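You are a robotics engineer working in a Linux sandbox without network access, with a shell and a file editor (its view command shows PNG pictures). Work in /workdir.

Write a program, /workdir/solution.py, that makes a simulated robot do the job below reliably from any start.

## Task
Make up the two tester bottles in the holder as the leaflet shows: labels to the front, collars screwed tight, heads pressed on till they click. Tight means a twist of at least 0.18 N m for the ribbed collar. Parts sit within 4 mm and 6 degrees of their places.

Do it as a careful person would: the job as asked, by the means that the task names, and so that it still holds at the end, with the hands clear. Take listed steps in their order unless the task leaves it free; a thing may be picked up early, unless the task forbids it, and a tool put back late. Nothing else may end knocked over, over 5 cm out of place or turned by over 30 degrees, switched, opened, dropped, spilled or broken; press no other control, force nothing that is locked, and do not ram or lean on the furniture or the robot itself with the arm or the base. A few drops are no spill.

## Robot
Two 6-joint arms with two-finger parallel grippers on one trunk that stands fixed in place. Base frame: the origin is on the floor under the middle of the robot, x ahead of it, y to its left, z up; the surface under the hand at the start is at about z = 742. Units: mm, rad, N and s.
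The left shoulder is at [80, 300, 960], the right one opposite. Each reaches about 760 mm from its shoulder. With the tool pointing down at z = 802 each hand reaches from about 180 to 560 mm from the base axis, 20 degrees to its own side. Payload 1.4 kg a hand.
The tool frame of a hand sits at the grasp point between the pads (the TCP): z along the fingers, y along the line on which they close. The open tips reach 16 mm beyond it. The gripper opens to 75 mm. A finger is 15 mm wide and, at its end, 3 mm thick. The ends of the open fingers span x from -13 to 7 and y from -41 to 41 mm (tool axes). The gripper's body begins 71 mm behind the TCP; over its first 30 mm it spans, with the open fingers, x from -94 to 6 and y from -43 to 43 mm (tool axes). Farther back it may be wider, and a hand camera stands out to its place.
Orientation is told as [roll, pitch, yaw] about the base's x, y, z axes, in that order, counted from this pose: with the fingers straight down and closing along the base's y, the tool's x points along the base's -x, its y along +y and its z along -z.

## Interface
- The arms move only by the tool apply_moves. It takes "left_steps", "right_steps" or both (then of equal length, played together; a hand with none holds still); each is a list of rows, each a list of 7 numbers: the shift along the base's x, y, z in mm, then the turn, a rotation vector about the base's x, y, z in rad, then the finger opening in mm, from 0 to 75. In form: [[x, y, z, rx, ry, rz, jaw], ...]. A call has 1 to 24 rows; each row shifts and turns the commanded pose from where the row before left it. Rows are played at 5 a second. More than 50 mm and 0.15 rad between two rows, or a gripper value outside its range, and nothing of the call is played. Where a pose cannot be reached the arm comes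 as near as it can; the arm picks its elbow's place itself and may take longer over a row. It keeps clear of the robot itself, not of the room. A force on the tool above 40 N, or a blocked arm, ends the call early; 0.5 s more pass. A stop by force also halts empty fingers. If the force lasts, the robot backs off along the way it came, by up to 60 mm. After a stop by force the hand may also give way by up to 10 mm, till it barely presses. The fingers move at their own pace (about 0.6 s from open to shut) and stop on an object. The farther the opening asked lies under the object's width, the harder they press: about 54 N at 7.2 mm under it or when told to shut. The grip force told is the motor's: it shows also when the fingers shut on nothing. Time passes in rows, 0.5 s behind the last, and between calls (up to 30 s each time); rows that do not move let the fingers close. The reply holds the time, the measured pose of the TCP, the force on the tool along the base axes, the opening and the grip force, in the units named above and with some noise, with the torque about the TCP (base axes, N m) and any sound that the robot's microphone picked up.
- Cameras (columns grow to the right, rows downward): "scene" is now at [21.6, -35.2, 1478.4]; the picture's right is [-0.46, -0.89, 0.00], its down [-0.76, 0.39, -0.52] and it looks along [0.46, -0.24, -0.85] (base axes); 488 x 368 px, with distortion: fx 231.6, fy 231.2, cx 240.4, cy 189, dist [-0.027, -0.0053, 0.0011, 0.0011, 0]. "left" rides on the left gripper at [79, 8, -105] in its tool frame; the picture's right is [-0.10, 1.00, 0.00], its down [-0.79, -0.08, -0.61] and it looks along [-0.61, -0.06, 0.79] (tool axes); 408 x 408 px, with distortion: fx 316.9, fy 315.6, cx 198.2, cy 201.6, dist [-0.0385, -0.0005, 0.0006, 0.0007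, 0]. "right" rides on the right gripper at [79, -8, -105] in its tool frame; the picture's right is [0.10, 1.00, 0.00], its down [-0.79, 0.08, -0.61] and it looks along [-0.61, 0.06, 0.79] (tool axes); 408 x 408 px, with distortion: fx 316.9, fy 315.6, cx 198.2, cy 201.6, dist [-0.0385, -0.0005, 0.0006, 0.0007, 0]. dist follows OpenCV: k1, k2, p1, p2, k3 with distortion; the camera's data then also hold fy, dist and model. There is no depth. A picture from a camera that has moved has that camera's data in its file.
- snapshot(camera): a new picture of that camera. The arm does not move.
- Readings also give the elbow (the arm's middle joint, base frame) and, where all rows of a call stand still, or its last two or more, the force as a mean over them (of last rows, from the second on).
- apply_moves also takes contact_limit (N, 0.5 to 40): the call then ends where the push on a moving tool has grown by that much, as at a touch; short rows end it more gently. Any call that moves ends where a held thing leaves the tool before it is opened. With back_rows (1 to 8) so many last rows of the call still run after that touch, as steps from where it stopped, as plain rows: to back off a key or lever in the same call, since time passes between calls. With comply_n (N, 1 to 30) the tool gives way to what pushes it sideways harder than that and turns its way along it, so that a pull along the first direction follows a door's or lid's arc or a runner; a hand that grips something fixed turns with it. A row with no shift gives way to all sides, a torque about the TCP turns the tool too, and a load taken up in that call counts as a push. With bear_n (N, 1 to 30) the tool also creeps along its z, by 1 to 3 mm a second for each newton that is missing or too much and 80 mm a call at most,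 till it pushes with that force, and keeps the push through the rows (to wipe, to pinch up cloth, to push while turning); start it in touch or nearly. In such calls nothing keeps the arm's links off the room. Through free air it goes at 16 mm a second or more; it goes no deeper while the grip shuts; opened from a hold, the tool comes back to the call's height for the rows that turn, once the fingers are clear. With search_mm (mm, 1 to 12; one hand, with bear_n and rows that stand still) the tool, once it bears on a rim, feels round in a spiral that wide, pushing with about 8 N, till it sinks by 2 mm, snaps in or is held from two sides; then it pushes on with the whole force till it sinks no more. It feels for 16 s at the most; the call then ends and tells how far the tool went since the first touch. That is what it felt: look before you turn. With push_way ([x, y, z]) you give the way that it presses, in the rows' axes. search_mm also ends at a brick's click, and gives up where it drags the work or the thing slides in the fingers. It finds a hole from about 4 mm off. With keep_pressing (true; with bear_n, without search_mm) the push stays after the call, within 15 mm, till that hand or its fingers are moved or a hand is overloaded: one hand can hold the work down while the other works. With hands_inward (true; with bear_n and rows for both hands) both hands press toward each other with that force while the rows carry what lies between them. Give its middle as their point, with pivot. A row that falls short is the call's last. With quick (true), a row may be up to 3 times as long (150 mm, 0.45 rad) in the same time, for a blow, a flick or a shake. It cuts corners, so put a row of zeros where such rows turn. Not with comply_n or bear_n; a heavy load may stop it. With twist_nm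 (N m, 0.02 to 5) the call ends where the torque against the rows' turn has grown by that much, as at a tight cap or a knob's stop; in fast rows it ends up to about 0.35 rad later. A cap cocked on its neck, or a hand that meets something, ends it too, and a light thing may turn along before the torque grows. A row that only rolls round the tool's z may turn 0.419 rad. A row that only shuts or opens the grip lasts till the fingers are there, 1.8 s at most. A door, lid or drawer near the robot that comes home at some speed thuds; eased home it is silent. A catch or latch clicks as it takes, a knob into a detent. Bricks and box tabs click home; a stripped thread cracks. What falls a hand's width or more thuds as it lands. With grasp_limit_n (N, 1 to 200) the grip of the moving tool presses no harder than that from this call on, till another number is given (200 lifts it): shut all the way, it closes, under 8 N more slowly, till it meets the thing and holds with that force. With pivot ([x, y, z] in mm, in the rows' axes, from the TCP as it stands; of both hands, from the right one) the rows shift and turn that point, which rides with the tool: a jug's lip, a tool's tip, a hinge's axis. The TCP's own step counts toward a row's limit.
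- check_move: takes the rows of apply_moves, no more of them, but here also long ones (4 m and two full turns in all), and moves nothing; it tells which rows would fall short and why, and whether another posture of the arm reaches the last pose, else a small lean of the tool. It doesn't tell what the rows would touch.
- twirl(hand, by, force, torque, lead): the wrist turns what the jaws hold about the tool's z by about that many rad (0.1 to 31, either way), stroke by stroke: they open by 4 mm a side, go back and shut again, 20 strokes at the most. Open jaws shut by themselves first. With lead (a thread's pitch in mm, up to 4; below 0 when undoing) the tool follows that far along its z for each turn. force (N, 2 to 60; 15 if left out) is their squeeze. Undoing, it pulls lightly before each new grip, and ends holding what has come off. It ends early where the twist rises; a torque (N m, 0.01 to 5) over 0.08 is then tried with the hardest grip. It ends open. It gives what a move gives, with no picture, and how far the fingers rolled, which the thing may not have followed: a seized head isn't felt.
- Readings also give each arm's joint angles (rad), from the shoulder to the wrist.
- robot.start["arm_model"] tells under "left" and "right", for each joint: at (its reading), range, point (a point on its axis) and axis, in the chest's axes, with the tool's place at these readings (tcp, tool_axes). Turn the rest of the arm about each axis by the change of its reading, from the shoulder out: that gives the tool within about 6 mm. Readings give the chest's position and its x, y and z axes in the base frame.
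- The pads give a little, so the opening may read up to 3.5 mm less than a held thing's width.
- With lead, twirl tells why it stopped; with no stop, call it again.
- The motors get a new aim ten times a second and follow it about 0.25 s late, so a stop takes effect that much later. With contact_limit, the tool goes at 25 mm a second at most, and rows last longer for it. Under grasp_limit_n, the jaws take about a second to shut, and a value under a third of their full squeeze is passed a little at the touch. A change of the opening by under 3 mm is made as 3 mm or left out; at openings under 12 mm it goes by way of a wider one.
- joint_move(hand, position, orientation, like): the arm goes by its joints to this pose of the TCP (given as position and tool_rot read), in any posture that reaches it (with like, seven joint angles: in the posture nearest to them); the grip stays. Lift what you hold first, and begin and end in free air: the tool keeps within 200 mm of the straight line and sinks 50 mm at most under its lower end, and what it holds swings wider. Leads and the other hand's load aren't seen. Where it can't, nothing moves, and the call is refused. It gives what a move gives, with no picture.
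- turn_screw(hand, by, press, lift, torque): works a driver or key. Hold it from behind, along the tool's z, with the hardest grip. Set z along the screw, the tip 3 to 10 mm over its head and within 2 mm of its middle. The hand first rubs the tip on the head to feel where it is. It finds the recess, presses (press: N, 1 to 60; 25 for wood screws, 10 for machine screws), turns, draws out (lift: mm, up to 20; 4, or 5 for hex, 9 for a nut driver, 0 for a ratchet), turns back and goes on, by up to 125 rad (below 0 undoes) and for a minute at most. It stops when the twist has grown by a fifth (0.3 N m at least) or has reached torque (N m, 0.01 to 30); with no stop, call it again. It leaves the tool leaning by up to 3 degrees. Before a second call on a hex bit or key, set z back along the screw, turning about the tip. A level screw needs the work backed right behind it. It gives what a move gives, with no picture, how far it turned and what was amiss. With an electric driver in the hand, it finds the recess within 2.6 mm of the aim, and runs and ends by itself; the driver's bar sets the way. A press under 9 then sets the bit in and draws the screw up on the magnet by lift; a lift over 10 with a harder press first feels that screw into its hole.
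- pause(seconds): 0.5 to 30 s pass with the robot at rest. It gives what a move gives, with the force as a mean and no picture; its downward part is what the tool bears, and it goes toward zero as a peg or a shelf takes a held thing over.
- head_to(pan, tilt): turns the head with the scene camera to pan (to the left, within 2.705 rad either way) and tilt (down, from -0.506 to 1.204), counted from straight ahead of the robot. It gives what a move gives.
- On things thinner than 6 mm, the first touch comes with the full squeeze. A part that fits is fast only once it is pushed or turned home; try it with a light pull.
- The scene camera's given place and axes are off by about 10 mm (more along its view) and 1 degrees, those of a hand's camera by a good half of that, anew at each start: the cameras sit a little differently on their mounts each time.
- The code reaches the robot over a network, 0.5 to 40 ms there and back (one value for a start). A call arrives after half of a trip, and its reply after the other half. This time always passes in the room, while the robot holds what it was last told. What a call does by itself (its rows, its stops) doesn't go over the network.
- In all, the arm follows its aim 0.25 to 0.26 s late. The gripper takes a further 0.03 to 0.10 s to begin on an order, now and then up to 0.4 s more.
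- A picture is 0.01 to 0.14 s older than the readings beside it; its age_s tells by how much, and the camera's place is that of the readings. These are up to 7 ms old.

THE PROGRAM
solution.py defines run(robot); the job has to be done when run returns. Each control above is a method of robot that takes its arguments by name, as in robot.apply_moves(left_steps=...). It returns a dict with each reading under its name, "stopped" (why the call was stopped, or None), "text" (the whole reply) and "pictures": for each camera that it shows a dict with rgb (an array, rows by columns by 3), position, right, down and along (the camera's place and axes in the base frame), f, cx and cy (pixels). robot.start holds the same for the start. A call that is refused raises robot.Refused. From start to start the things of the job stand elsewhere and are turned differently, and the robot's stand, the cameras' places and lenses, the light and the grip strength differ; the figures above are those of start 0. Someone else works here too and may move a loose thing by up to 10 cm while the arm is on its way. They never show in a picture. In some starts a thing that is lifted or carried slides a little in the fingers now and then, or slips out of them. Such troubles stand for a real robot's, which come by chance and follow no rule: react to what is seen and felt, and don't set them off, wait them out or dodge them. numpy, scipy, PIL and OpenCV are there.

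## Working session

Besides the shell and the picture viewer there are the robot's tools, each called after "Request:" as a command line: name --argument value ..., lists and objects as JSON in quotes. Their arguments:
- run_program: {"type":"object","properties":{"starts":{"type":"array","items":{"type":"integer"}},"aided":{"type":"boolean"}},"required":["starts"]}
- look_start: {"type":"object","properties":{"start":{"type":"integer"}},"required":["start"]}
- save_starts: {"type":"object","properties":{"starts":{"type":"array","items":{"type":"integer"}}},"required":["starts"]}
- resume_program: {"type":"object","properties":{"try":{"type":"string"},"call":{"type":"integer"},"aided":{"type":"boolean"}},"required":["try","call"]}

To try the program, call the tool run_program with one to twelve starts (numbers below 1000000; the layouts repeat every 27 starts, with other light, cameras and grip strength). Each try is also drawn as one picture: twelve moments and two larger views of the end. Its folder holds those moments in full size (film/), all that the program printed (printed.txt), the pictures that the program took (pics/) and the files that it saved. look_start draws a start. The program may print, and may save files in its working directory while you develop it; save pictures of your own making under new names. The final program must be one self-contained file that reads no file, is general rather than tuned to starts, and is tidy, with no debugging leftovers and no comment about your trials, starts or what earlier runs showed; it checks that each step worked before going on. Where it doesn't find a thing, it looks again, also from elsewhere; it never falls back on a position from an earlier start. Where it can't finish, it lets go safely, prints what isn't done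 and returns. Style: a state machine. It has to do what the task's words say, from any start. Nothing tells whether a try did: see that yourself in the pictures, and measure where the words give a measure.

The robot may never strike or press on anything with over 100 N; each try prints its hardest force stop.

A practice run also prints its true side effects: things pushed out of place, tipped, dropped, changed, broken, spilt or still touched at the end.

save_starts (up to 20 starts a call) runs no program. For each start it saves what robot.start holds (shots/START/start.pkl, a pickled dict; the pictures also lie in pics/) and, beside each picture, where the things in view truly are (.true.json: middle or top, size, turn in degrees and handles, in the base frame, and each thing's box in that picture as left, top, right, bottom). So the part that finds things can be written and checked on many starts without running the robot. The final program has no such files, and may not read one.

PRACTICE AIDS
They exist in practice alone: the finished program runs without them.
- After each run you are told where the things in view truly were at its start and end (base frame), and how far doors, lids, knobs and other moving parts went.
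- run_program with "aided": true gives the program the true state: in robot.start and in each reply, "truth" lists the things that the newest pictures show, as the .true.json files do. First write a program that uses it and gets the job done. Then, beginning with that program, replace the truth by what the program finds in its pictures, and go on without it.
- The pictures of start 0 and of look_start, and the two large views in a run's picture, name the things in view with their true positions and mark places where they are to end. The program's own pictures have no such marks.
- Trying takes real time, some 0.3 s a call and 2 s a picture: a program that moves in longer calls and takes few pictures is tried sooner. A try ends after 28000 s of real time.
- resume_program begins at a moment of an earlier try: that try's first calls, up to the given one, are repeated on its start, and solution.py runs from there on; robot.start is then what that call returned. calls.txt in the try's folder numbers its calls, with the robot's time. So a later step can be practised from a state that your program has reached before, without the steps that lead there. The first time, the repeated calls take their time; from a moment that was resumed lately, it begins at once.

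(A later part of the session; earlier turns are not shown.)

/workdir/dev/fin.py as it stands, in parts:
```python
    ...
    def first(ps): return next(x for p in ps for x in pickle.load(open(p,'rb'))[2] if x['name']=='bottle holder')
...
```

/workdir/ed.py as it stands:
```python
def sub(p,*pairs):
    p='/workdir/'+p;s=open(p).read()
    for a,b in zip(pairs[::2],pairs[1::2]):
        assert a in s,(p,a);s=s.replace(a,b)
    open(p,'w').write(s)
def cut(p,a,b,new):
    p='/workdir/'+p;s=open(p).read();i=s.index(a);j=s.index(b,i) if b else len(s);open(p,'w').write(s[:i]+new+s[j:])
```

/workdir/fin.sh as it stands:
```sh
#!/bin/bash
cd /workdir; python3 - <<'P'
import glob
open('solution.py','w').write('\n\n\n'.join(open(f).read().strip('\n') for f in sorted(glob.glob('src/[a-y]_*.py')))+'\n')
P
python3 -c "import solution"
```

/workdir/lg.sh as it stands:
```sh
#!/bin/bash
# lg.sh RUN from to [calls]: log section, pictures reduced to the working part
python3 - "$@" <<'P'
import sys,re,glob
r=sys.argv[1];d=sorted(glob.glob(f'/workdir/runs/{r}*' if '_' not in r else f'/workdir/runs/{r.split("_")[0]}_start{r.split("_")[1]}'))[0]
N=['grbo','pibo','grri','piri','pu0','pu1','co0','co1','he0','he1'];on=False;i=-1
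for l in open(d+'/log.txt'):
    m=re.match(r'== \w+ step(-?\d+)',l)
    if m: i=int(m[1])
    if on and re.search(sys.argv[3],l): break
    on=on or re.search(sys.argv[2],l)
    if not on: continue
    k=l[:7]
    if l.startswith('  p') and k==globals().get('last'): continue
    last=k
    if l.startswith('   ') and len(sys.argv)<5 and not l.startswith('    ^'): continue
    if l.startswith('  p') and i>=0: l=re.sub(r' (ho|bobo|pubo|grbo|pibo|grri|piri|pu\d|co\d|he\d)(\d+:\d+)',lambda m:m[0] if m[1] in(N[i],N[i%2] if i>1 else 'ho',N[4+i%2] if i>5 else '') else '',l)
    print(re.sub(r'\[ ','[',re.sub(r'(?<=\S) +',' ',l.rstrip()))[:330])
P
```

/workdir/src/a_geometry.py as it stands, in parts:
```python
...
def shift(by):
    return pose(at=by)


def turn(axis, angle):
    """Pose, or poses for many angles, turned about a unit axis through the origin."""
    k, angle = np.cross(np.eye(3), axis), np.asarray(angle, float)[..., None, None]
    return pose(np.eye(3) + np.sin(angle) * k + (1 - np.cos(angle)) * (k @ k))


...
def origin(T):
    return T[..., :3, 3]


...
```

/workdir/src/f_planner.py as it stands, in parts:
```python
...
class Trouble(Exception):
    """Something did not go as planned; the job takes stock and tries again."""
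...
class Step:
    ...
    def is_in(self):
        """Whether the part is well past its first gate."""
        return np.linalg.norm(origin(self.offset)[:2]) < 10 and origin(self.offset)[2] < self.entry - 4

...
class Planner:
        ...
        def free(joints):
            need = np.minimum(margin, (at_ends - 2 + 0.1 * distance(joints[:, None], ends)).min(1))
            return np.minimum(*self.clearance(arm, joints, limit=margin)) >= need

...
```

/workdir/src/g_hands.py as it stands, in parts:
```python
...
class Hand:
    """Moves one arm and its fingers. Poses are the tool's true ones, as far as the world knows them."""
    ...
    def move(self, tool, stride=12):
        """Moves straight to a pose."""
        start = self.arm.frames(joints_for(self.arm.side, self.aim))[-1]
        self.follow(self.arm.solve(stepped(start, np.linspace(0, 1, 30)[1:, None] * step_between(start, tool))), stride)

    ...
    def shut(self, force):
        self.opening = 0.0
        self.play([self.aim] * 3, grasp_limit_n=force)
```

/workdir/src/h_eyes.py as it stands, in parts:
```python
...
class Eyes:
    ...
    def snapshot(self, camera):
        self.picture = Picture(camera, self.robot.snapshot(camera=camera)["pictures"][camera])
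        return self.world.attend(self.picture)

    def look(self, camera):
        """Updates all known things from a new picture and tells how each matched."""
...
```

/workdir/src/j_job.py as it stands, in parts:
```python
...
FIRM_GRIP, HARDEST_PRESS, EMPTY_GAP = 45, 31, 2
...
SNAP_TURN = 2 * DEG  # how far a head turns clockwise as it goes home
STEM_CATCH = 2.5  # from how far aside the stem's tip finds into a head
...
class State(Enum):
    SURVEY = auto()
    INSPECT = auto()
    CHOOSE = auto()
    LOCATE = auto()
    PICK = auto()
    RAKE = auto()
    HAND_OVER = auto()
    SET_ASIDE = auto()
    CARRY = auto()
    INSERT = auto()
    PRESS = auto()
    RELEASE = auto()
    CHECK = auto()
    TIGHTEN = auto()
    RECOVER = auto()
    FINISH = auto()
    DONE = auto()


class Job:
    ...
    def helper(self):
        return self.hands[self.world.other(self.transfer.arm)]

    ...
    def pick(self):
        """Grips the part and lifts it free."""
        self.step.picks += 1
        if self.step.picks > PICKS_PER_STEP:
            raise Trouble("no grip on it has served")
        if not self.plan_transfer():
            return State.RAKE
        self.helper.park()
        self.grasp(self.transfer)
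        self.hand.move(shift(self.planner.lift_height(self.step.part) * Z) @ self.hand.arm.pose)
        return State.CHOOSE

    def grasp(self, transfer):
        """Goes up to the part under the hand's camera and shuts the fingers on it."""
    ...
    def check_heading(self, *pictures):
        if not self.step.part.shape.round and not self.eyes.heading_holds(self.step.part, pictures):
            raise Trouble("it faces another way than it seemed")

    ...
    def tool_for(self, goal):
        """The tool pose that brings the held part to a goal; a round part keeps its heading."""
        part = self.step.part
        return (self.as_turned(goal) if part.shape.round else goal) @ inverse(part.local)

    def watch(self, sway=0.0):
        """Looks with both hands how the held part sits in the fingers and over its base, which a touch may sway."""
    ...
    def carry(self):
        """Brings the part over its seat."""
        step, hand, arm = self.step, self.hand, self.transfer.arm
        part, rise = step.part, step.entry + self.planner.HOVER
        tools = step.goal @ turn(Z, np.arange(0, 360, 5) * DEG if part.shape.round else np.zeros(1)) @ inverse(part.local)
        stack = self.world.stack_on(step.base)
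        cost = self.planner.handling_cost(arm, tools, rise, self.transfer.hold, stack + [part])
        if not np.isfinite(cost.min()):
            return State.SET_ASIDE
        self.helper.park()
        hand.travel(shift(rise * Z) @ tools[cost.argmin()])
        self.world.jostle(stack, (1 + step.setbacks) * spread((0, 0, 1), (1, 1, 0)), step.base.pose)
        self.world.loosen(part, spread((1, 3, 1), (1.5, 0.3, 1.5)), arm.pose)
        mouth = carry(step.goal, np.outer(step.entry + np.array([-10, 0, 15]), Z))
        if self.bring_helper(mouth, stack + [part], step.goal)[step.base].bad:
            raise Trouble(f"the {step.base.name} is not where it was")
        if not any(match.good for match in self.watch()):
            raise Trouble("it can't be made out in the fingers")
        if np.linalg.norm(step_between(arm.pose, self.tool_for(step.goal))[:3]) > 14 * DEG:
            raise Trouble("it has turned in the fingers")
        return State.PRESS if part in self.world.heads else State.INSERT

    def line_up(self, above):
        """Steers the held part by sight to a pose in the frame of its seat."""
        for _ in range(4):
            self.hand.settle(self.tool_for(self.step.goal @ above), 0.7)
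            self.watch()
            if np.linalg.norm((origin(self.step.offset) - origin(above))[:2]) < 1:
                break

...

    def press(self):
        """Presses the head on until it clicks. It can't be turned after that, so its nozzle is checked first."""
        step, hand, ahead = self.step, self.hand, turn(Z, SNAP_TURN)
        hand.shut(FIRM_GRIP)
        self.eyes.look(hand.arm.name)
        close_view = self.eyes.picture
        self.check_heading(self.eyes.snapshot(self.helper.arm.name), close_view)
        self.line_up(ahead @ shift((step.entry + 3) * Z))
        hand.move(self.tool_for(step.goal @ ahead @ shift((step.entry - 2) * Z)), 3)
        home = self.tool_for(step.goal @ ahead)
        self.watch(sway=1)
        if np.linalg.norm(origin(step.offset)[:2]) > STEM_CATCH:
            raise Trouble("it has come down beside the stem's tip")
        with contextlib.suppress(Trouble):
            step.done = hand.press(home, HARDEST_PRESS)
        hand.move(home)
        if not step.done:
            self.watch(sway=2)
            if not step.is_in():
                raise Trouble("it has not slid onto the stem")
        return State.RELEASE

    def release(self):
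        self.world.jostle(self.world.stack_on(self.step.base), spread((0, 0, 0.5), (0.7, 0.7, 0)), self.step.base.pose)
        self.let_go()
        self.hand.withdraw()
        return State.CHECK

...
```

```bash
cd /workdir; ./lg.sh 074_341 '== PRESS' '== CARRY' 1 | cut -c1-200 | sed 's/inhand.*T\[/T[/' | head -70
```

```text
== PRESS step9 head call567 cpu0
   c568 t795 r n3 d[0. 0. 0.] r[0. 0. 0.] j0 {'grasp_limit_n': 45} -> [463.9 -131.8 994.6] F[-1.5 -1.1 -0.9] M[0.01, 0.01, 0.04] g22.7/45.2
  p1 r pibo11:93 pu174:86 he1116:78 seat[-1.2 -0.9 23. ] ax[-0.4 -0.3] yaw-0.7 btilt0.2 T[-15.3 1.1 13.1]
   c571 t799 r n3 d[1.7 1. -10.3] r[-0.4 0.1 2.6] j0 -> [465.2 -132.1 984.7] F[-0.6 0.7 1.3] M[-0.01, 0.03, -0.05] g22.7/44.9
   c572 t800 r n2 d[0. 0.1 -0.1] r[-0.1 0. 0. ] j0 -> [464.8 -131.7 983.8] F[0.2 0.3 0.7] M[-0.01, 0.05, -0.03] g22.7/43.9
   c573 t801 r n2 d[0.2 0.1 0.2] r[-0. 0. 0.1] j0 -> [465.5 -131.7 983.5] F[-1.3 -0.8 -1.3] M[0.03, -0.01, 0.01] g22.7/44.5
  p3 r pibo16:86 pu168:76 he1116:84 seat[-0.5 0.7 11.5] ax[0.1 0.2] yaw2.3 btilt0.1 T[-15.3 0.7 13. ]
  p4 l pibo111:96 pu126:68 he140:83 seat[-0.8 0.7 11.6] ax[0.1 0.2] yaw2.2 btilt0.1 T[-15.3 0.7 13.1]
   c576 t802 r n2 d[0.9 -1.4 0.6] r[0.1 -0.2 -0.4] j0 -> [466.9 -132.3 984.8] F[-2.1 -0.4 -1.4] M[0.02, -0.05, -0.02] g22.7/45.0
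   c577 t803 r n2 d[-0.2 -0.2 -0. ] r[0. -0. -0.] j0 -> [466. -134.2 983.9] F[1.7 2.6 0.3] M[-0.02, -0.01, -0.03] g22.7/45.0
   c578 t804 r n2 d[0.1 0.4 0.3] r[0. -0.1 0. ] j0 -> [465.9 -133.4 983.9] F[1.4 0.2 -1.3] M[0.0, -0.01, 0.02] g22.7/44.8
   c579 t805 r n2 d[0.1 0.2 0.3] r[0. -0.1 -0. ] j0 -> [465.9 -132.8 984.3] F[0.2 0.9 -0.3] M[0.0, 0.06, 0.0] g22.7/44.3
  p5 r pibo16:78 pu172:80 he1116:85 seat[0.5 -1.1 12.2] ax[0.1 0.6] yaw2.0 btilt0.1 T[-15.4 0.5 13.1]
  p6 l pibo111:95 pu128:72 he140:83 seat[0.2 -1.2 12.3] ax[0.1 0.6] yaw2.0 btilt0.1 T[-15.3 0.6 13.3]
   c582 t807 r n2 d[-0.5 0.9 0.3] r[0.4 -0.1 0. ] j0 -> [466.4 -132.5 984.1] F[2.7 0.7 0.7] M[-0.05, -0.01, -0.01] g22.7/44.6
   c583 t808 r n2 d[-0.2 0.2 0.2] r[0.1 0. 0. ] j0 -> [466.1 -132.1 984.8] F[1.4 0.2 0.4] M[-0.03, 0.0, 0.01] g22.7/44.7
  p7 r pibo16:78 pu175:77 he1116:87 seat[0.9 -0.4 12.4] ax[-0.1 0.4] yaw2.3 btilt0.1 T[-15.3 0.4 13.1]
  p8 l pibo111:95 pu128:71 he140:77 seat[0.6 -0.5 12.5] ax[-0.1 0.4] yaw2.2 btilt0.1 T[-15.3 0.4 13.4]
   c586 t809 r n2 d[3.3 0.3 0.3] r[0.1 -0.1 -0.2] j0 -> [469.3 -132.3 986.1] F[-3.3 -1.7 -1.4] M[0.02, 0.0, 0.02] g22.7/44.7
   c587 t811 r n3 d[-0.1 0.2 -5.3] r[0. 0.1 -0. ] j0 -> [470.1 -131.1 982. ] F[0.4 1.2 2. ] M[-0.01, 0.02, 0.01] g22.7/45.4
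      lag [-1.1 -0.6 -1.9] [1.1 2.4 0.5 5.5 4.3 2.3]
  p9 r pibo16:86 pu172:77 he1116:83 seat[4.7 2. 10.1] ax[-0.4 -0.3] yaw2.3 btilt0.2 T[-15.5 0.2 13.2]
  p10 l pibo111:96 pu125:70 he140:88 seat[4.4 1.9 10.2] ax[-0.5 -0.4] yaw2.2 btilt0.1 T[-15.4 0.1 13.6]
   c590 t812 r n2 d[-3.5 -2.4 -5. ] r[-0.7 1.4 -0.2] j0 -> [470.2 -132.2 980.3] F[-3.6 -1.3 0.1] M[0.05, -0.06, 0.01] g22.7/45.0
      lag [-4.3 -1.7 -4.6] [1.3 0.7 6.3 15.1 1.4 -2.6]
   c591 t813 r n3 d[-5.3 -1.9 -9.3] r[-0.7 1.8 0.1] j0 -> [470.4 -131.5 977.3] F[-0.3 -0.7 6.8] M[-0.01, 0.05, -0.01] g22.7/45.0
      lag [-9.8 -4.3 -10.9] [0. 5.7 9.1 40.8 -1.6 -4.5]
   c592 t814 r n3 d[-5.6 -2. -11. ] r[-0.7 1.8 0.1] j0 -> [472.1 -131.2 974. ] F[-2.1 -1.1 13. ] M[-0.05, 0.17, 0.02] g22.7/44.6
      lag [-17.2 -6.6 -18.7] [-0.7 11.7 13.2 71.8 -8. -1.6]
   c593 t816 r n3 d[-6.1 -2.2 -11.3] r[-0.7 1.9 0.1] j0 -> [474.9 -130.6 970.9] F[-2.8 -1.4 17.7] M[-0.1, 0.25, 0.01] g22.7/44.9
      lag [-26.1 -9.4 -26.9] [-0.8 18.1 15.8 111.5 -14.7 -1.3]
   c594 t817 r n3 d[-6.7 -2.5 -11.2] r[-0.7 2. 0.1] j0 -> [473.8 -130.5 965.3] F[-3.3 -1.1 20.7] M[-0.12, 0.22, -0.02] g22.7/45.2
      lag [-31.7 -12. -32.5] [-3.5 25.7 15.7 137.6 -21.9 -1.8]
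   c595 t818 r n3 d[-6.6 -2.3 -12.7] r[-0.6 1.8 0.1] j0 -> [475.8 -131.1 960.4] F[-5.4 -2.5 30.2] M[-0.17, 0.39, -0.1] g22.7/45.0
      lag [-40.3 -13.7 -40.3] [-0.7 31.1 24.8 162.8 -25.3 1.3]
   c596 t819 r n3 d[-7.3 -2.7 -12.2] r[-0.7 1.9 0.1] j0 -> [475.4 -131. 951.2] F[-5. -2. 28.3] M[-0.13, 0.15, -0.02] g22.7/44.2
      lag [-47.2 -16.5 -43.3] [-2.2 32.9 24.8 192.4 -31.7 -2.2]
   c597 t820 r n3 d[-7.3 -2.6 -14.8] r[-0.6 1.8 0.1] j0 -> [490.6 -128.7 967.4] F[-8.3 -4.1 12.2] M[-0.03, 0.12, -0.01] g22.7/44.4 stopped in row 3 (right hand): the force on the tool passed its limit
!! Trouble the right arm stopped in row 3 (right hand): the force on the tool passed its limit at 43 N (the readings are
   c598 t822 r n5 d[-21.6 -3.8 4.4] r[-1. 6.2 1.3] j0 -> [476.4 -129.7 969.7] F[-0.5 0.3 5.2] M[-0.01, -0.2, -0.06] g22.7/44.5
      lag [-7.4 -2.8 2.1] [-1.1 -15.6 -2.8 41.5 -5.7 0.4]
  p11 r pibo18:56 pu168:65 he1113:41 seat[9.6 2.4 -0.4] ax[-2.9 0.1] yaw1.6 btilt1.1 T[-14.9 0.2 14.1]/2
  p12 l pibo112:91 pu122:40 he134:29 seat[9.7 2.2 -0.4] ax[-3. 0.1] yaw0.7 btilt1.1 T[-14.3 0.4 14.4]/2
== RELEASE step9 head call600 cpu7
   c601 t824 r n2 d[0. 0. 0.] r[0. 0. 0.] j40 -> [458.8 -134.2 956.4] F[-1.9 -0.2 1. ] M[-0.02, -0.07, -0.02] g39.6/0.1
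      lag [10.2 1.7 15.4] [0.2 -13.2 -16.3 -28.9 16.3 0.3]
   c602 t826 r n5 d[-27.7 -4.5 25.7] r[-0.7 3.4 0.6] j40 -> [427.8 -139.1 977.5] F[-4.7 -1.3 -2.5] M[-0.02, -0.08, 0.01] g39.6/0.0
      lag [13.5 2.1 20. ] [-0.5 -15.5 -28.1 -32.8 20.5 -2.6]
== CHECK step9 head call602 cpu7
  p13 l pibo111:95 pu125:38 he162:49 seat[6.6 -0.3 1.2] ax[21.3 6. ] yaw-0.3 btilt0.9 T[-1.9 1.7 14. ]/8 T[-14.5 1.2 13.9]
  p14 r pibo168:97 pu142:65 he1106:72 seat[-2.8 -0.3 4.2] ax[10.2 3.7] yaw0.1 btilt0.7 T[-14.7 0.9 14.9]/8 T[-14.7 0.5 13.4]
  p15 l pibo110:93 pu120:44 he152:65 seat[-2.6 -0.2 4.2] ax[10.2 3.6] yaw-0.0 btilt0.6 T[-15.4 -0. 14.4]/8 T[-15.4 -0.5 13. ]
!! Trouble it does not sit right
== RECOVER step9 head call605 cpu9
   c606 t829 l n2 d[0. 0. 0.] r[0. 0. 0.] j75 -> [385.6 38.5 1027.2] F[1.4 -0.5 1.4] M[-0.02, 0.02, 0.02] g74.9/0.0
   c607 t830 r n2 d[0. 0. 0.] r[0. 0. 0.] j40 -> [428. -138.9 978. ] F[-2.4 -1.3 -0.8] M[-0.02, -0.02, 0.04] g39.6/0.1
      lag [13.3 1.9 19.5] [-0.4 -16.2 -25.4 -34.6 21.7 -0.9]
   c608 t831 r n5 d[-28.7 -4.5 22.5] r[-0.9 4.4 0.7] j40 -> [399.1 -142.9 1001.1] F[0.9 -0.7 -2.7] M[-0.01, -0.05, -0.01] g39.6/0.0
      lag [13.5 1.5 19. ] [-4.5 -13.9 -31.7 -30.4 17.5 2.7]
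   c609 t835 l n18 d[-146.9 468.6 0.9] r[4. 19.3 112.1] j75 -> [239.3 504.8 1026.9] F[0.7 2.2 1.8] M[-0.02, 0.0, -0.01] g74.9/0.1
      lag [1.1 3.2 1.5] [-2.2 10.4 -15.2 2.2 4. -3.5]
   c610 t838 r n13 d[-161.2 -376.4 10.2] r[1.8 15.3 -60.3] j40 -> [237.5 -520.8 1008.5] F[0.9 -0.3 -0.4] M[-0.04, 0.03, -0.05] g39.6/0.1
      lag [13.9 3. 21.7] [44.7 -39.2 -41. -2.6 15.3 53.9]
   c611 t839 r n2 d[13.6 2.9 22. ] r[-3.7 -2.9 -0.8] j40 -> [252.8 -516.8 1032.1] F[-0.6 -0.8 -2.9] M[-0.03, -0.07, 0.01] g39.6/0.1
      lag [-1.7 -1.1 -1.6] [-7.7 -3.1 9.6 -7.1 -1.9 -2.1]
== CHOOSE step9 head call611 cpu9
  p16 s pibo44:82 pu15:87 he127:80 seat[-1.5 -0.8 3.3] ax[8.5 5.1] yaw0.8 btilt0.6 T[-14.6 -0.6 13.1]/8 T[-15.3 -0.6 13. ]
== PICK step9 head call612 cpu9
   c613 t843 r n14 d[206.1 391.2 -15.1] r[-4. -2.8 50.4] j40 -> [457. -123.6 1017.2] F[-5.5 -2.1 -3.7] M[0.0, -0.02, 0.06] g39.6/0.1
      lag [0.7 -2.8 -1.3] [-7.4 3.6 -1.3 3.7 -3.3 -2.6]
```

```bash
cd /workdir; ./lg.sh 074_341 '== PICK' '== LOCATE' | cut -c1-230 | head -24; PYTHONPATH=. python3 - <<'E'
from ed import *
cut('src/j_job.py','    def press(self):','    def release(self):','''    def perch(self):
        """Sets the head on the stem's tip. It can't be turned later, so its nozzle is checked first."""
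        step, hand, ahead = self.step, self.hand, turn(Z, SNAP_TURN)
        hand.shut(FIRM_GRIP)
        self.eyes.look(hand.arm.name)
        close_view = self.eyes.picture
        self.check_heading(self.eyes.snapshot(self.helper.arm.name), close_view)
        self.line_up(ahead @ shift((step.entry + 3) * Z))
        hand.move(self.tool_for(step.goal @ ahead @ shift((step.entry - 2) * Z)), 3)
        self.watch(sway=1)
        if np.linalg.norm(origin(step.offset)[:2]) > STEM_CATCH:
            raise Trouble("it has come down beside the stem's tip")
        return State.PRESS

    def press(self):
        """Presses the head down the stem until it clicks."""
        step, hand = self.step, self.hand
        home = self.tool_for(step.goal @ turn(Z, SNAP_TURN))
        with contextlib.suppress(Trouble):
            step.done = hand.press(home, HARDEST_PRESS)
        hand.move(home)
        if not step.done:
            self.watch(sway=2)
            if not step.is_in():
                raise Trouble("it has not slid onto the stem")
        return State.RELEASE

''')
sub('src/j_job.py','    PRESS = auto()\n','    PERCH = auto()\n    PRESS = auto()\n',
'return State.PRESS if part in self.world.heads','return State.PERCH if part in self.world.heads',
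'''        self.grasp(self.transfer)
        self.hand.move(''','''        self.grasp(self.transfer)
        if self.step.part in self.world.heads and self.step.is_in():
            self.hand.shut(FIRM_GRIP)
            return State.PRESS
        self.hand.move(''','"""Grips the part and lifts it free."""','"""Grips the part and lifts it free; a head that is part way down its stem would take the bottle along."""')
sub('src/f_planner.py','[:2]) < 10 and origin(self.offset)[2] < self.entry - 4','[:2]) < 6 and origin(self.offset)[2] < self.entry - 4')
E
cat > dev/e33.py <<'E'
# the first press is too weak
_hp=Hand.press; _n=[0]
def _press(h,t,n):
    _n[0]+=1
    return _hp(h,t,WEAK if _n[0]==1 else n)
Hand.press=_press
E
ls runs/069_start341/st/c56*; ./mk.sh dev/e33.py "WEAK=5" "RESUME='/workdir/runs/069_start341/st/c562_CARRY.job'" "STOP=lambda job,i: job.step.setbacks>3"
```

```text
== PICK step9 head call612 cpu9
  p17 r pibo41:96 pu124:46 he1114:82 seat[-2.3 -0.3 3.5] ax[8.5 4. ] yaw-0.2 btilt0.5 T[-15.9 -0.2 13.5]/8 T[-15.5 -0.6 13.1]
  p18 r pibo121:97 pu121:88 he1128:80 seat[-2.2 -0.1 3.4] ax[8.4 3.3] yaw-0.4 btilt0.5 T[-15.9 -0.2 13.5]/8 T[-15.6 -0.6 13.3]
  p19 r pibo144:96 pu130:80 he1125:77 seat[-2.1 0. 3.3] ax[8.4 3. ] yaw-0.5 btilt0.4 T[-15.9 -0.2 13.4]/8 T[-15.6 -0.6 13.2]
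== CHOOSE step9 head call623 cpu13
  p20 s pibo40:46 pu110:51 he117:37 seat[-1.9 -1.9 29.6] ax[8.3 2.9] yaw-0.5 btilt0.4 inhand[-0.7 -0. 6.9] a[-28.7 0. ] T[-15.6 -1.2 13.6]/8 T[-15.6 0.3 -12.8]
== CARRY step9 head call624 cpu13
!! Trouble the right arm is held up
== RECOVER step9 head call626 cpu13
== SET_ASIDE step9 head call629 cpu13
  p21 l he149:28 inhand[-0.7 -0. 6.9] a[-28.7 0. ] T[-18. -2.3 -2. ]/57 T[153.4 -29.6 78.2]/85
  p22 r he1119:51 inhand[-0.7 -0. 6.9] a[-28.7 0. ] T[-18.6 -1.6 -2.3]/57 T[152.8 -29.3 78.2]/85
  p23 l he149:27 inhand[-0.7 -0. 6.9] a[-28.7 0. ] T[-18.6 -1.6 -2.3]/57 T[152.8 -29.3 78.2]/85
  p24 r he1130:52 inhand[-0.7 -0. 6.9] a[-28.7 0. ] T[-18.8 -1.8 -3.2]/60 T[150.8 -31.3 84.2]/91
  p25 l he141:32 inhand[-0.7 -0. 6.9] a[-28.7 0. ] T[-18.8 -1.8 -3.2]/60 T[150.8 -31.3 84.1]/91
  p26 r he1113:32 T[-24. -3. -11.2]/61 T[149.8 -31.3 86.1]/90
== CHOOSE step9 head call642 cpu16
  p27 s pibo4:17 pu112:13
runs/069_start341/st/c561_CHOOSE.job
runs/069_start341/st/c562_CARRY.job
runs/069_start341/st/c567_PRESS.job
```

Request:
resume_program --try "069_start341" --call 562 --aided true

```text
start 341: the program ran to its end; ended at 849 s after 53 calls; force stops 0; side effects: none; picture: runs/075_start341/film.png
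truly, at the start (base frame, mm): green bottle middle [543.0, 86.0, 833.0], turned -80.0 degrees; pump middle [540.0, -307.0, 858.0], turned -88.0 degrees; pink bottle middle [531.0, 209.0, 833.0], turned -90.0 degrees; pink neck ring middle [396.0, 133.0, 755.0], turned 170.0 degrees; pump middle [542.0, -377.0, 858.0], turned -88.0 degrees; ribbed collar middle [450.0, -267.0, 763.0], turned -88.0 degrees; pump head middle [441.0, -370.0, 764.0], turned -88.0 degrees; ribbed collar middle [452.0, -319.0, 763.0], turned -88.0 degrees; pump head middle [443.0, -420.0, 764.0], turned -88.0 degrees; bottle board middle [492.0, 159.0, 749.0], turned -90.0 degrees; pump board middle [493.0, -344.0, 829.0], turned -88.0 degrees
truly, at the end (base frame, mm): green bottle middle [468.0, -37.0, 837.0], turned -91.0 degrees; green neck ring middle [468.0, -37.0, 891.0], turned -143.0 degrees; pink bottle middle [468.0, -136.0, 837.0], turned -90.0 degrees; pink neck ring middle [467.0, -136.0, 891.0], turned 165.0 degrees; ribbed collar middle [468.0, -37.0, 912.0], turned -41.0 degrees; pump head middle [456.0, -37.0, 956.0], turned -90.0 degrees; ribbed collar middle [468.0, -136.0, 912.0], turned -33.0 degrees; pump head middle [456.0, -136.0, 956.0], turned -89.0 degrees; pump board middle [493.0, -343.0, 829.0], turned -88.0 degrees
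head for the pink bottle: it does not sit right
Both testers are made up.
```

```bash
cd /workdir; ./lg.sh 075_341 '== PRESS' '== FINISH' 1 | cut -c1-200 | grep -v "  lag" | head -70
```

```text
== PRESS step9 head call578 cpu7
   c579 t804 r n2 d[-3.1 -1.5 -5.1] r[-0.5 1.4 0.2] j0 -> [467. -133.2 978.3] F[1.6 1.9 3.2] M[-0.07, 0.06, -0.04] g22.7/44.4
   c580 t805 r n3 d[-5.3 -2. -10.2] r[-0.7 1.8 0.1] j0 -> [467.3 -132. 973.5] F[-3. -0.3 4.5] M[0.01, 0.0, 0.01] g22.7/45.0
   c581 t806 r n3 d[-5.6 -2. -12.5] r[-0.7 1.8 0.1] j0 -> [469.3 -131.6 969.4] F[-3.2 -1.3 10.3] M[0.0, 0.05, -0.01] g22.7/44.3
   c582 t808 r n4 d[14.2 5.1 19.3] r[1.8 -4.8 -0.2] j0 -> [471.6 -132.5 974.8] F[0.2 -0.3 1. ] M[-0.06, 0.08, -0.01] g22.7/45.1
  p10 r pibo18:72 pu153:77 he1116:86 seat[3.9 1.2 3.1] ax[-2.3 0.1] yaw2.1 btilt0.8 inhand[-0.5 0. 4.6] a[-36.9 0.3] T[-14.7 0.8 13.1]/1 T[-16.1 -0.1 13.4]/2
  p11 l pibo111:90 pu119:53 he142:80 seat[2.9 0.7 3.4] ax[-2.3 0.1] yaw1.8 btilt1.0 inhand[-0.3 -0. 4.1] a[-37.1 0.2] T[-13.5 0.8 14.1]/1 T[-14.3 0.1 14. ]/2
== RELEASE step9 head call584 cpu7
   c585 t810 r n2 d[0. 0. 0.] r[0. 0. 0.] j40 -> [468.3 -133.3 971.3] F[-2.1 -0.8 -0.1] M[-0.03, -0.03, -0.04] g39.6/0.0
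   c586 t811 r n5 d[-17.2 -3.7 40.5] r[-0.4 -0.2 0. ] j40 -> [451.3 -136.9 1011. ] F[0.6 -1.2 -2.6] M[0.0, -0.04, 0.04] g39.6/0.0
== CHECK step9 head call586 cpu7
  p12 l pibo110:91 pu121:53 he171:82 seat[-0.9 -3.7 3.6] ax[-3.8 1.4] yaw1.2 btilt0.8 T[-12.4 -2.3 12.3]/4 T[-14.6 1.2 13.4]
  p13 r pibo10:88 pu141:78 he1119:79 seat[-1.8 -0.7 4.9] ax[-3.5 1.9] yaw0.9 btilt0.7 T[-13.8 0.5 14.1]/4 T[-14.9 0.9 13.8]
  p14 l pibo110:91 pu121:50 he172:82 seat[-1.8 -0.7 4.8] ax[-3.4 1.9] yaw0.7 btilt0.6 T[-13.9 0.5 14.1]/4 T[-14.8 0.9 13.9]
!! Trouble it does not sit right
== RECOVER step9 head call589 cpu9
   c590 t814 l n2 d[0. 0. 0.] r[0. 0. 0.] j75 -> [385. 38.4 1026.9] F[-1. 0.4 -0.7] M[0.01, 0.0, 0.03] g74.9/0.0
   c591 t815 r n2 d[0. 0. 0.] r[0. 0. 0.] j40 -> [451.3 -137. 1011. ] F[1. -0.3 -1. ] M[0.04, 0.02, 0.03] g39.6/0.0
   c592 t819 l n18 d[-146.8 468.2 0. ] r[4. 19.4 111.8] j75 -> [240.8 506.6 1028.5] F[0. -0.1 -0.8] M[0.01, -0.02, -0.02] g74.9/0.0
   c593 t822 r n13 d[-199.8 -382.7 17.3] r[6.7 21.4 -60.3] j40 -> [248.9 -521.9 1026.4] F[3.2 -2.8 1.8] M[-0.01, 0.0, -0.04] g39.6/0.1
== CHOOSE step9 head call593 cpu9
  p15 s pibo47:80 pu15:100 he127:89 seat[-1.8 -0.7 4.8] ax[-3.4 2. ] yaw0.7 btilt0.6 T[-13.9 0.5 14. ]/4 T[-14.9 0.9 13.8]
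== PICK step9 head call594 cpu9
   c595 t826 r n13 d[198.4 388.8 -8. ] r[-6. -13.8 60. ] j40 -> [445.6 -130.2 1021.8] F[-0.6 -0.8 -0.5] M[0.03, 0.05, 0.05] g39.6/0.0
  p16 r pibo14:90 pu121:87 he1112:72 seat[-1.3 -0. 4.8] ax[-3.2 1.5] yaw1.5 btilt0.5 T[-13.8 0.8 14. ]/4 T[-15.1 0.8 13.9]
   c597 t829 r n4 d[12.1 -2.7 -29.4] r[0.4 -0.3 0.7] j40 -> [459. -132.9 992.6] F[-0.2 0.3 0.3] M[-0.03, 0.03, -0.03] g39.6/0.0
  p17 r pibo29:93 pu133:71 he1123:80 seat[-1. -0. 4.8] ax[-3.2 1.2] yaw1.5 btilt0.4 T[-13.7 0.6 14.1]/4 T[-15.1 0.7 14. ]
   c599 t830 r n4 d[6.1 -0.1 -17.1] r[0.4 -0. -0. ] j40 -> [465.6 -133.6 975.2] F[-0.3 -0.5 1.2] M[-0.01, 0.03, -0.04] g39.6/0.0
   c600 t832 r n2 d[-0.7 0.3 0.3] r[0. -0. 0.] j40 -> [465.1 -133.7 974.7] F[0.3 1.6 -1. ] M[0.03, -0.03, -0.05] g39.6/0.1
   c601 t832 r n2 d[-0.4 0.2 0.3] r[0.1 -0.1 0. ] j40 -> [464.4 -133.3 974. ] F[2. 0.2 -1.4] M[-0.02, -0.01, -0.01] g39.6/0.0
   c602 t833 r n2 d[-0.2 0.1 0.6] r[0. 0. 0.] j40 -> [464.4 -133.2 973.9] F[2.1 1.2 -0.5] M[0.0, -0.02, 0.01] g39.6/0.1
  p18 r pibo63:95 pu147:78 he1125:82 seat[-0.9 0.1 4.8] ax[-3.3 0.9] yaw1.3 btilt0.4 T[-13.7 0.7 13.9]/4 T[-15.2 0.7 13.8]
   c604 t836 r n3 d[0. 0. 0.] r[0. 0. 0.] j0 {'grasp_limit_n': 30} -> [464.4 -132.4 975.7] F[2.2 1.3 1.7] M[-0.01, 0.05, 0.02] g22.7/27.9
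   c605 t837 r n3 d[0. 0. 0.] r[0. 0. 0.] j0 {'grasp_limit_n': 45} -> [464.5 -132.4 975.6] F[0.7 -0.1 0.7] M[0.01, -0.03, -0.02] g22.7/44.6
== PRESS step9 head call605 cpu12
   c606 t838 r n4 d[-0.3 -1. -4.4] r[0.9 4.1 1. ] j0 -> [467.7 -133.8 974.6] F[-3.4 -0.1 0.8] M[-0.04, -0.01, -0.04] g22.7/44.8
   c607 t839 r n2 d[-4.1 -1.5 -7.1] r[-0.6 1.4 0. ] j0 -> [466.4 -131.9 971.2] F[-1.9 -0.9 6.5] M[0.02, 0.01, 0.08] g22.7/45.0
   c608 t840 r n3 d[-4.2 -1.6 -9.6] r[-0.5 1.4 0. ] j0 -> [469.6 -132.4 967.7] F[-3.4 -1.4 9.5] M[-0.05, 0.0, -0.03] g22.7/44.6
   c609 t841 r n3 d[-5. -1.8 -10.1] r[-0.6 1.5 0. ] j0 -> [468.6 -131.4 960.9] F[-2.6 -1.8 13.7] M[-0.07, 0.06, 0.05] g22.7/45.0 {'heard': 'snap'}
   c610 t843 r n4 d[16. 5.9 27. ] r[2. -5.4 -0.1] j0 -> [468.3 -132.6 971.6] F[-3. -1.6 -0.4] M[0.05, -0.11, 0.04] g22.7/44.7
== RELEASE step9 head call610 cpu12
   c611 t844 r n2 d[0. 0. 0.] r[0. 0. 0.] j40 -> [467.4 -132.8 971.8] F[-2.1 -1. -0.8] M[0.0, -0.02, 0.02] g39.6/0.0
   c612 t845 r n5 d[-13.7 -2.7 43.1] r[0. -0. -0.] j40 -> [455.3 -135.3 1015.7] F[-1.2 -0.7 -3.8] M[0.03, -0.05, -0.01] g39.6/0.1
== CHECK step9 head call612 cpu12
  p19 l seat[2.1 0.5 0.5] ax[-0.4 -0.2] yaw2.0 btilt0.4 T[-12.2 -0.3 14.3]/2 T[-14.2 -0.3 13.8]
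  p20 r pibo17:92 pu126:68 he1106:80 seat[3.9 1.5 -1.5] ax[-1.9 -1. ] yaw1.7 btilt0.4 T[-11.6 0.9 11.6]/2 T[-15.1 -0. 13.5]
== CHOOSE step9 head call614 cpu13
```

```bash
cd /workdir; ./lg.sh 075_341 '== PERCH' '== PRESS' 1 | cut -c1-200 | tail -22; ./lg.sh 073_341 'p18 l' '== RELEASE' 1 | cut -c1-200 | grep -v "  lag"
```

```text
== PERCH step9 head call567 cpu2
   c568 t794 r n3 d[0. 0. 0.] r[0. 0. 0.] j0 {'grasp_limit_n': 45} -> [464.3 -131.9 994.1] F[0.2 0.6 0.4] M[0.04, 0.01, -0.01] g22.7/44.5
  p4 r pibo11:93 pu174:86 he1116:81 seat[-1.4 0.2 22.7] ax[-0.4 -0. ] yaw-0.4 btilt0.2 inhand[-0.2 -0.1 4.1] a[-36.7 0.1] T[-15. 2. 13.3] T[-15.3 0.9 12.7]
   c571 t799 r n3 d[2.1 -0.1 -10.3] r[-0.2 0.1 2.3] j0 -> [465.9 -133. 984.7] F[0.2 0.4 1.3] M[-0.02, 0.03, -0.07] g22.7/44.7
   c572 t800 r n2 d[-0.1 0.2 -0. ] r[-0.1 0. 0.2] j0 -> [464.8 -133. 983.2] F[1.4 0.7 0.2] M[-0.04, 0.03, -0.02] g22.7/44.6
   c573 t800 r n2 d[0.3 0.2 0.4] r[-0.1 -0. 0.1] j0 -> [466.2 -132.2 983.8] F[-3.5 -1.3 -0.8] M[0.02, -0.03, 0.0] g22.7/44.9
  p6 r pibo15:85 pu174:80 he1116:84 seat[0.5 0.3 12.2] ax[0.1 -0. ] yaw2.0 btilt0.1 inhand[-0.3 -0. 4.4] a[-36.9 0.1] T[-14.8 1.2 12.8] T[-15.3 0.6 12.6]
  p7 l pibo111:93 pu128:76 he139:87 seat[0.1 0.2 12.3] ax[0.1 0. ] yaw1.9 btilt0.1 inhand[-0.1 -0.1 4.1] a[-36.9 0.1] T[-15.3 1. 13. ] T[-15.3 0.6 12.7]
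   c576 t802 r n3 d[0.2 -0.2 -5. ] r[0. -0.2 -0.1] j0 -> [466.9 -131.6 980.7] F[-3.1 -2.4 -0.4] M[0.06, 0.07, 0.03] g22.7/45.1
  p8 r pibo17:91 pu162:79 he1116:85 seat[0.7 0.6 9.1] ax[-0.5 0.1] yaw1.9 btilt0.2 inhand[-0.4 -0. 4.4] a[-36.9 0.2] T[-14.7 1.2 13.7] T[-14.9 0.4 12.7]
  p9 l pibo111:94 pu124:77 he140:82 seat[0.6 0.6 9.1] ax[-0.4 0.1] yaw1.8 btilt0.2 inhand[-0.3 -0. 4.3] a[-37. 0.1] T[-15. 1. 13.8] T[-15.1 0.3 12.7]
  p18 l pibo110:94 pu128:71 he140:84 seat[-0. 0.2 12.3] ax[-0.2 0.2] yaw2.2 btilt0.1 inhand[-0.3 0.1 4.3] a[-37.1 0.4] T[-14.5 0.8 14.4]/1 T[-15.4 -0.6 14.2]
   c605 t832 r n3 d[0.1 -0.3 -4.5] r[0.2 0.1 -0.2] j0 -> [465.7 -133.3 981.7] F[0.7 0.2 1.3] M[0.04, 0.05, 0.02] g22.7/45.1
  p19 r pibo17:90 pu163:79 he1116:88 seat[0.1 -0.2 9.7] ax[-0.4 0.3] yaw1.9 btilt0.0 inhand[-0.5 0.2 4.6] a[-37.1 0.6] T[-14.1 0.4 14.6]/1 T[-15.3 -0.7 14. ]
  p20 l pibo110:95 pu125:64 he140:79 seat[-0.3 -0.3 9.9] ax[-0.3 0.3] yaw1.9 btilt0.1 inhand[-0.3 0.1 4.2] a[-37.1 0.5] T[-14.6 0.2 15. ]/1 T[-15.3 -0.7 14.2]
   c608 t833 r n2 d[-3.4 -1.3 -4.6] r[-0.5 1.3 0.1] j0 -> [465.5 -133.7 979.2] F[-0.8 0.3 1.8] M[0.0, -0.01, -0.02] g22.7/44.1
   c609 t834 r n3 d[-5.4 -1.9 -10.6] r[-0.7 1.8 0.1] j0 -> [465.9 -133.7 975.1] F[3.1 2.9 6.2] M[-0.07, 0.05, -0.01] g22.7/44.5
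   c610 t835 r n3 d[-5.8 -2.1 -12.1] r[-0.7 1.8 0.1] j0 -> [467.7 -132.9 969.7] F[-4.6 -1.8 8.4] M[-0.05, -0.01, 0.03] g22.7/44.5
   c611 t837 r n3 d[-6.1 -2.2 -13.1] r[-0.7 1.8 0.1] j0 -> [469.2 -133.2 963.3] F[-2. -0.1 13.6] M[-0.1, 0.09, -0.03] g22.7/45.1 {'heard': 'snap'}
   c612 t838 r n5 d[20.3 7.5 31.6] r[2.5 -6.6 -0.3] j0 -> [467.1 -132.2 972.8] F[3.7 1.8 1.6] M[-0.03, 0.05, -0.04] g22.7/44.2
```

```bash
cd /workdir; ./fin.sh; cp -r src src_v12; cp solution.py final_v12.py; diff final_v11.py final_v12.py; python3 -m pyflakes solution.py 2>&1 | head; awk 'length>135' solution.py | wc -l
```

```text
1241,1242c1241,1242
<         """Whether the part has passed its first gate."""
<         return np.linalg.norm(origin(self.offset)[:2]) < 10 and origin(self.offset)[2] < self.entry
---
>         """Whether the part is well past its first gate."""
>         return np.linalg.norm(origin(self.offset)[:2]) < 6 and origin(self.offset)[2] < self.entry - 4
1887a1888
> STEM_CATCH = 2.5  # from how far aside the stem's tip finds into a head
1913a1915
>     PERCH = auto()
2062c2064
<         """Grips the part and lifts it free."""
---
>         """Grips the part and lifts it free; a head that is part way down its stem would take the bottle along."""
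2069a2072,2074
>         if self.step.part in self.world.heads and self.step.is_in():
>             self.hand.shut(FIRM_GRIP)
>             return State.PRESS
2254c2259
<         return State.PRESS if part in self.world.heads else State.INSERT
---
>         return State.PERCH if part in self.world.heads else State.INSERT
2282,2283c2287,2288
<     def press(self):
<         """Presses the head on until it clicks. It can't be turned after that, so its nozzle is checked first."""
---
>     def perch(self):
>         """Sets the head on the stem's tip. It can't be turned later, so its nozzle is checked first."""
2291,2292c2296,2306
<         home = self.tool_for(step.goal @ ahead)
<         step.done = hand.press(home, HARDEST_PRESS)
---
>         self.watch(sway=1)
>         if np.linalg.norm(origin(step.offset)[:2]) > STEM_CATCH:
>             raise Trouble("it has come down beside the stem's tip")
>         return State.PRESS
> 
>     def press(self):
>         """Presses the head down the stem until it clicks."""
>         step, hand = self.step, self.hand
>         home = self.tool_for(step.goal @ turn(Z, SNAP_TURN))
>         with contextlib.suppress(Trouble):
>             step.done = hand.press(home, HARDEST_PRESS)
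2293a2308,2311
>         if not step.done:
>             self.watch(sway=2)
>             if not step.is_in():
>                 raise Trouble("it has not slid onto the stem")
python3.13: No module named pyflakes
0
```

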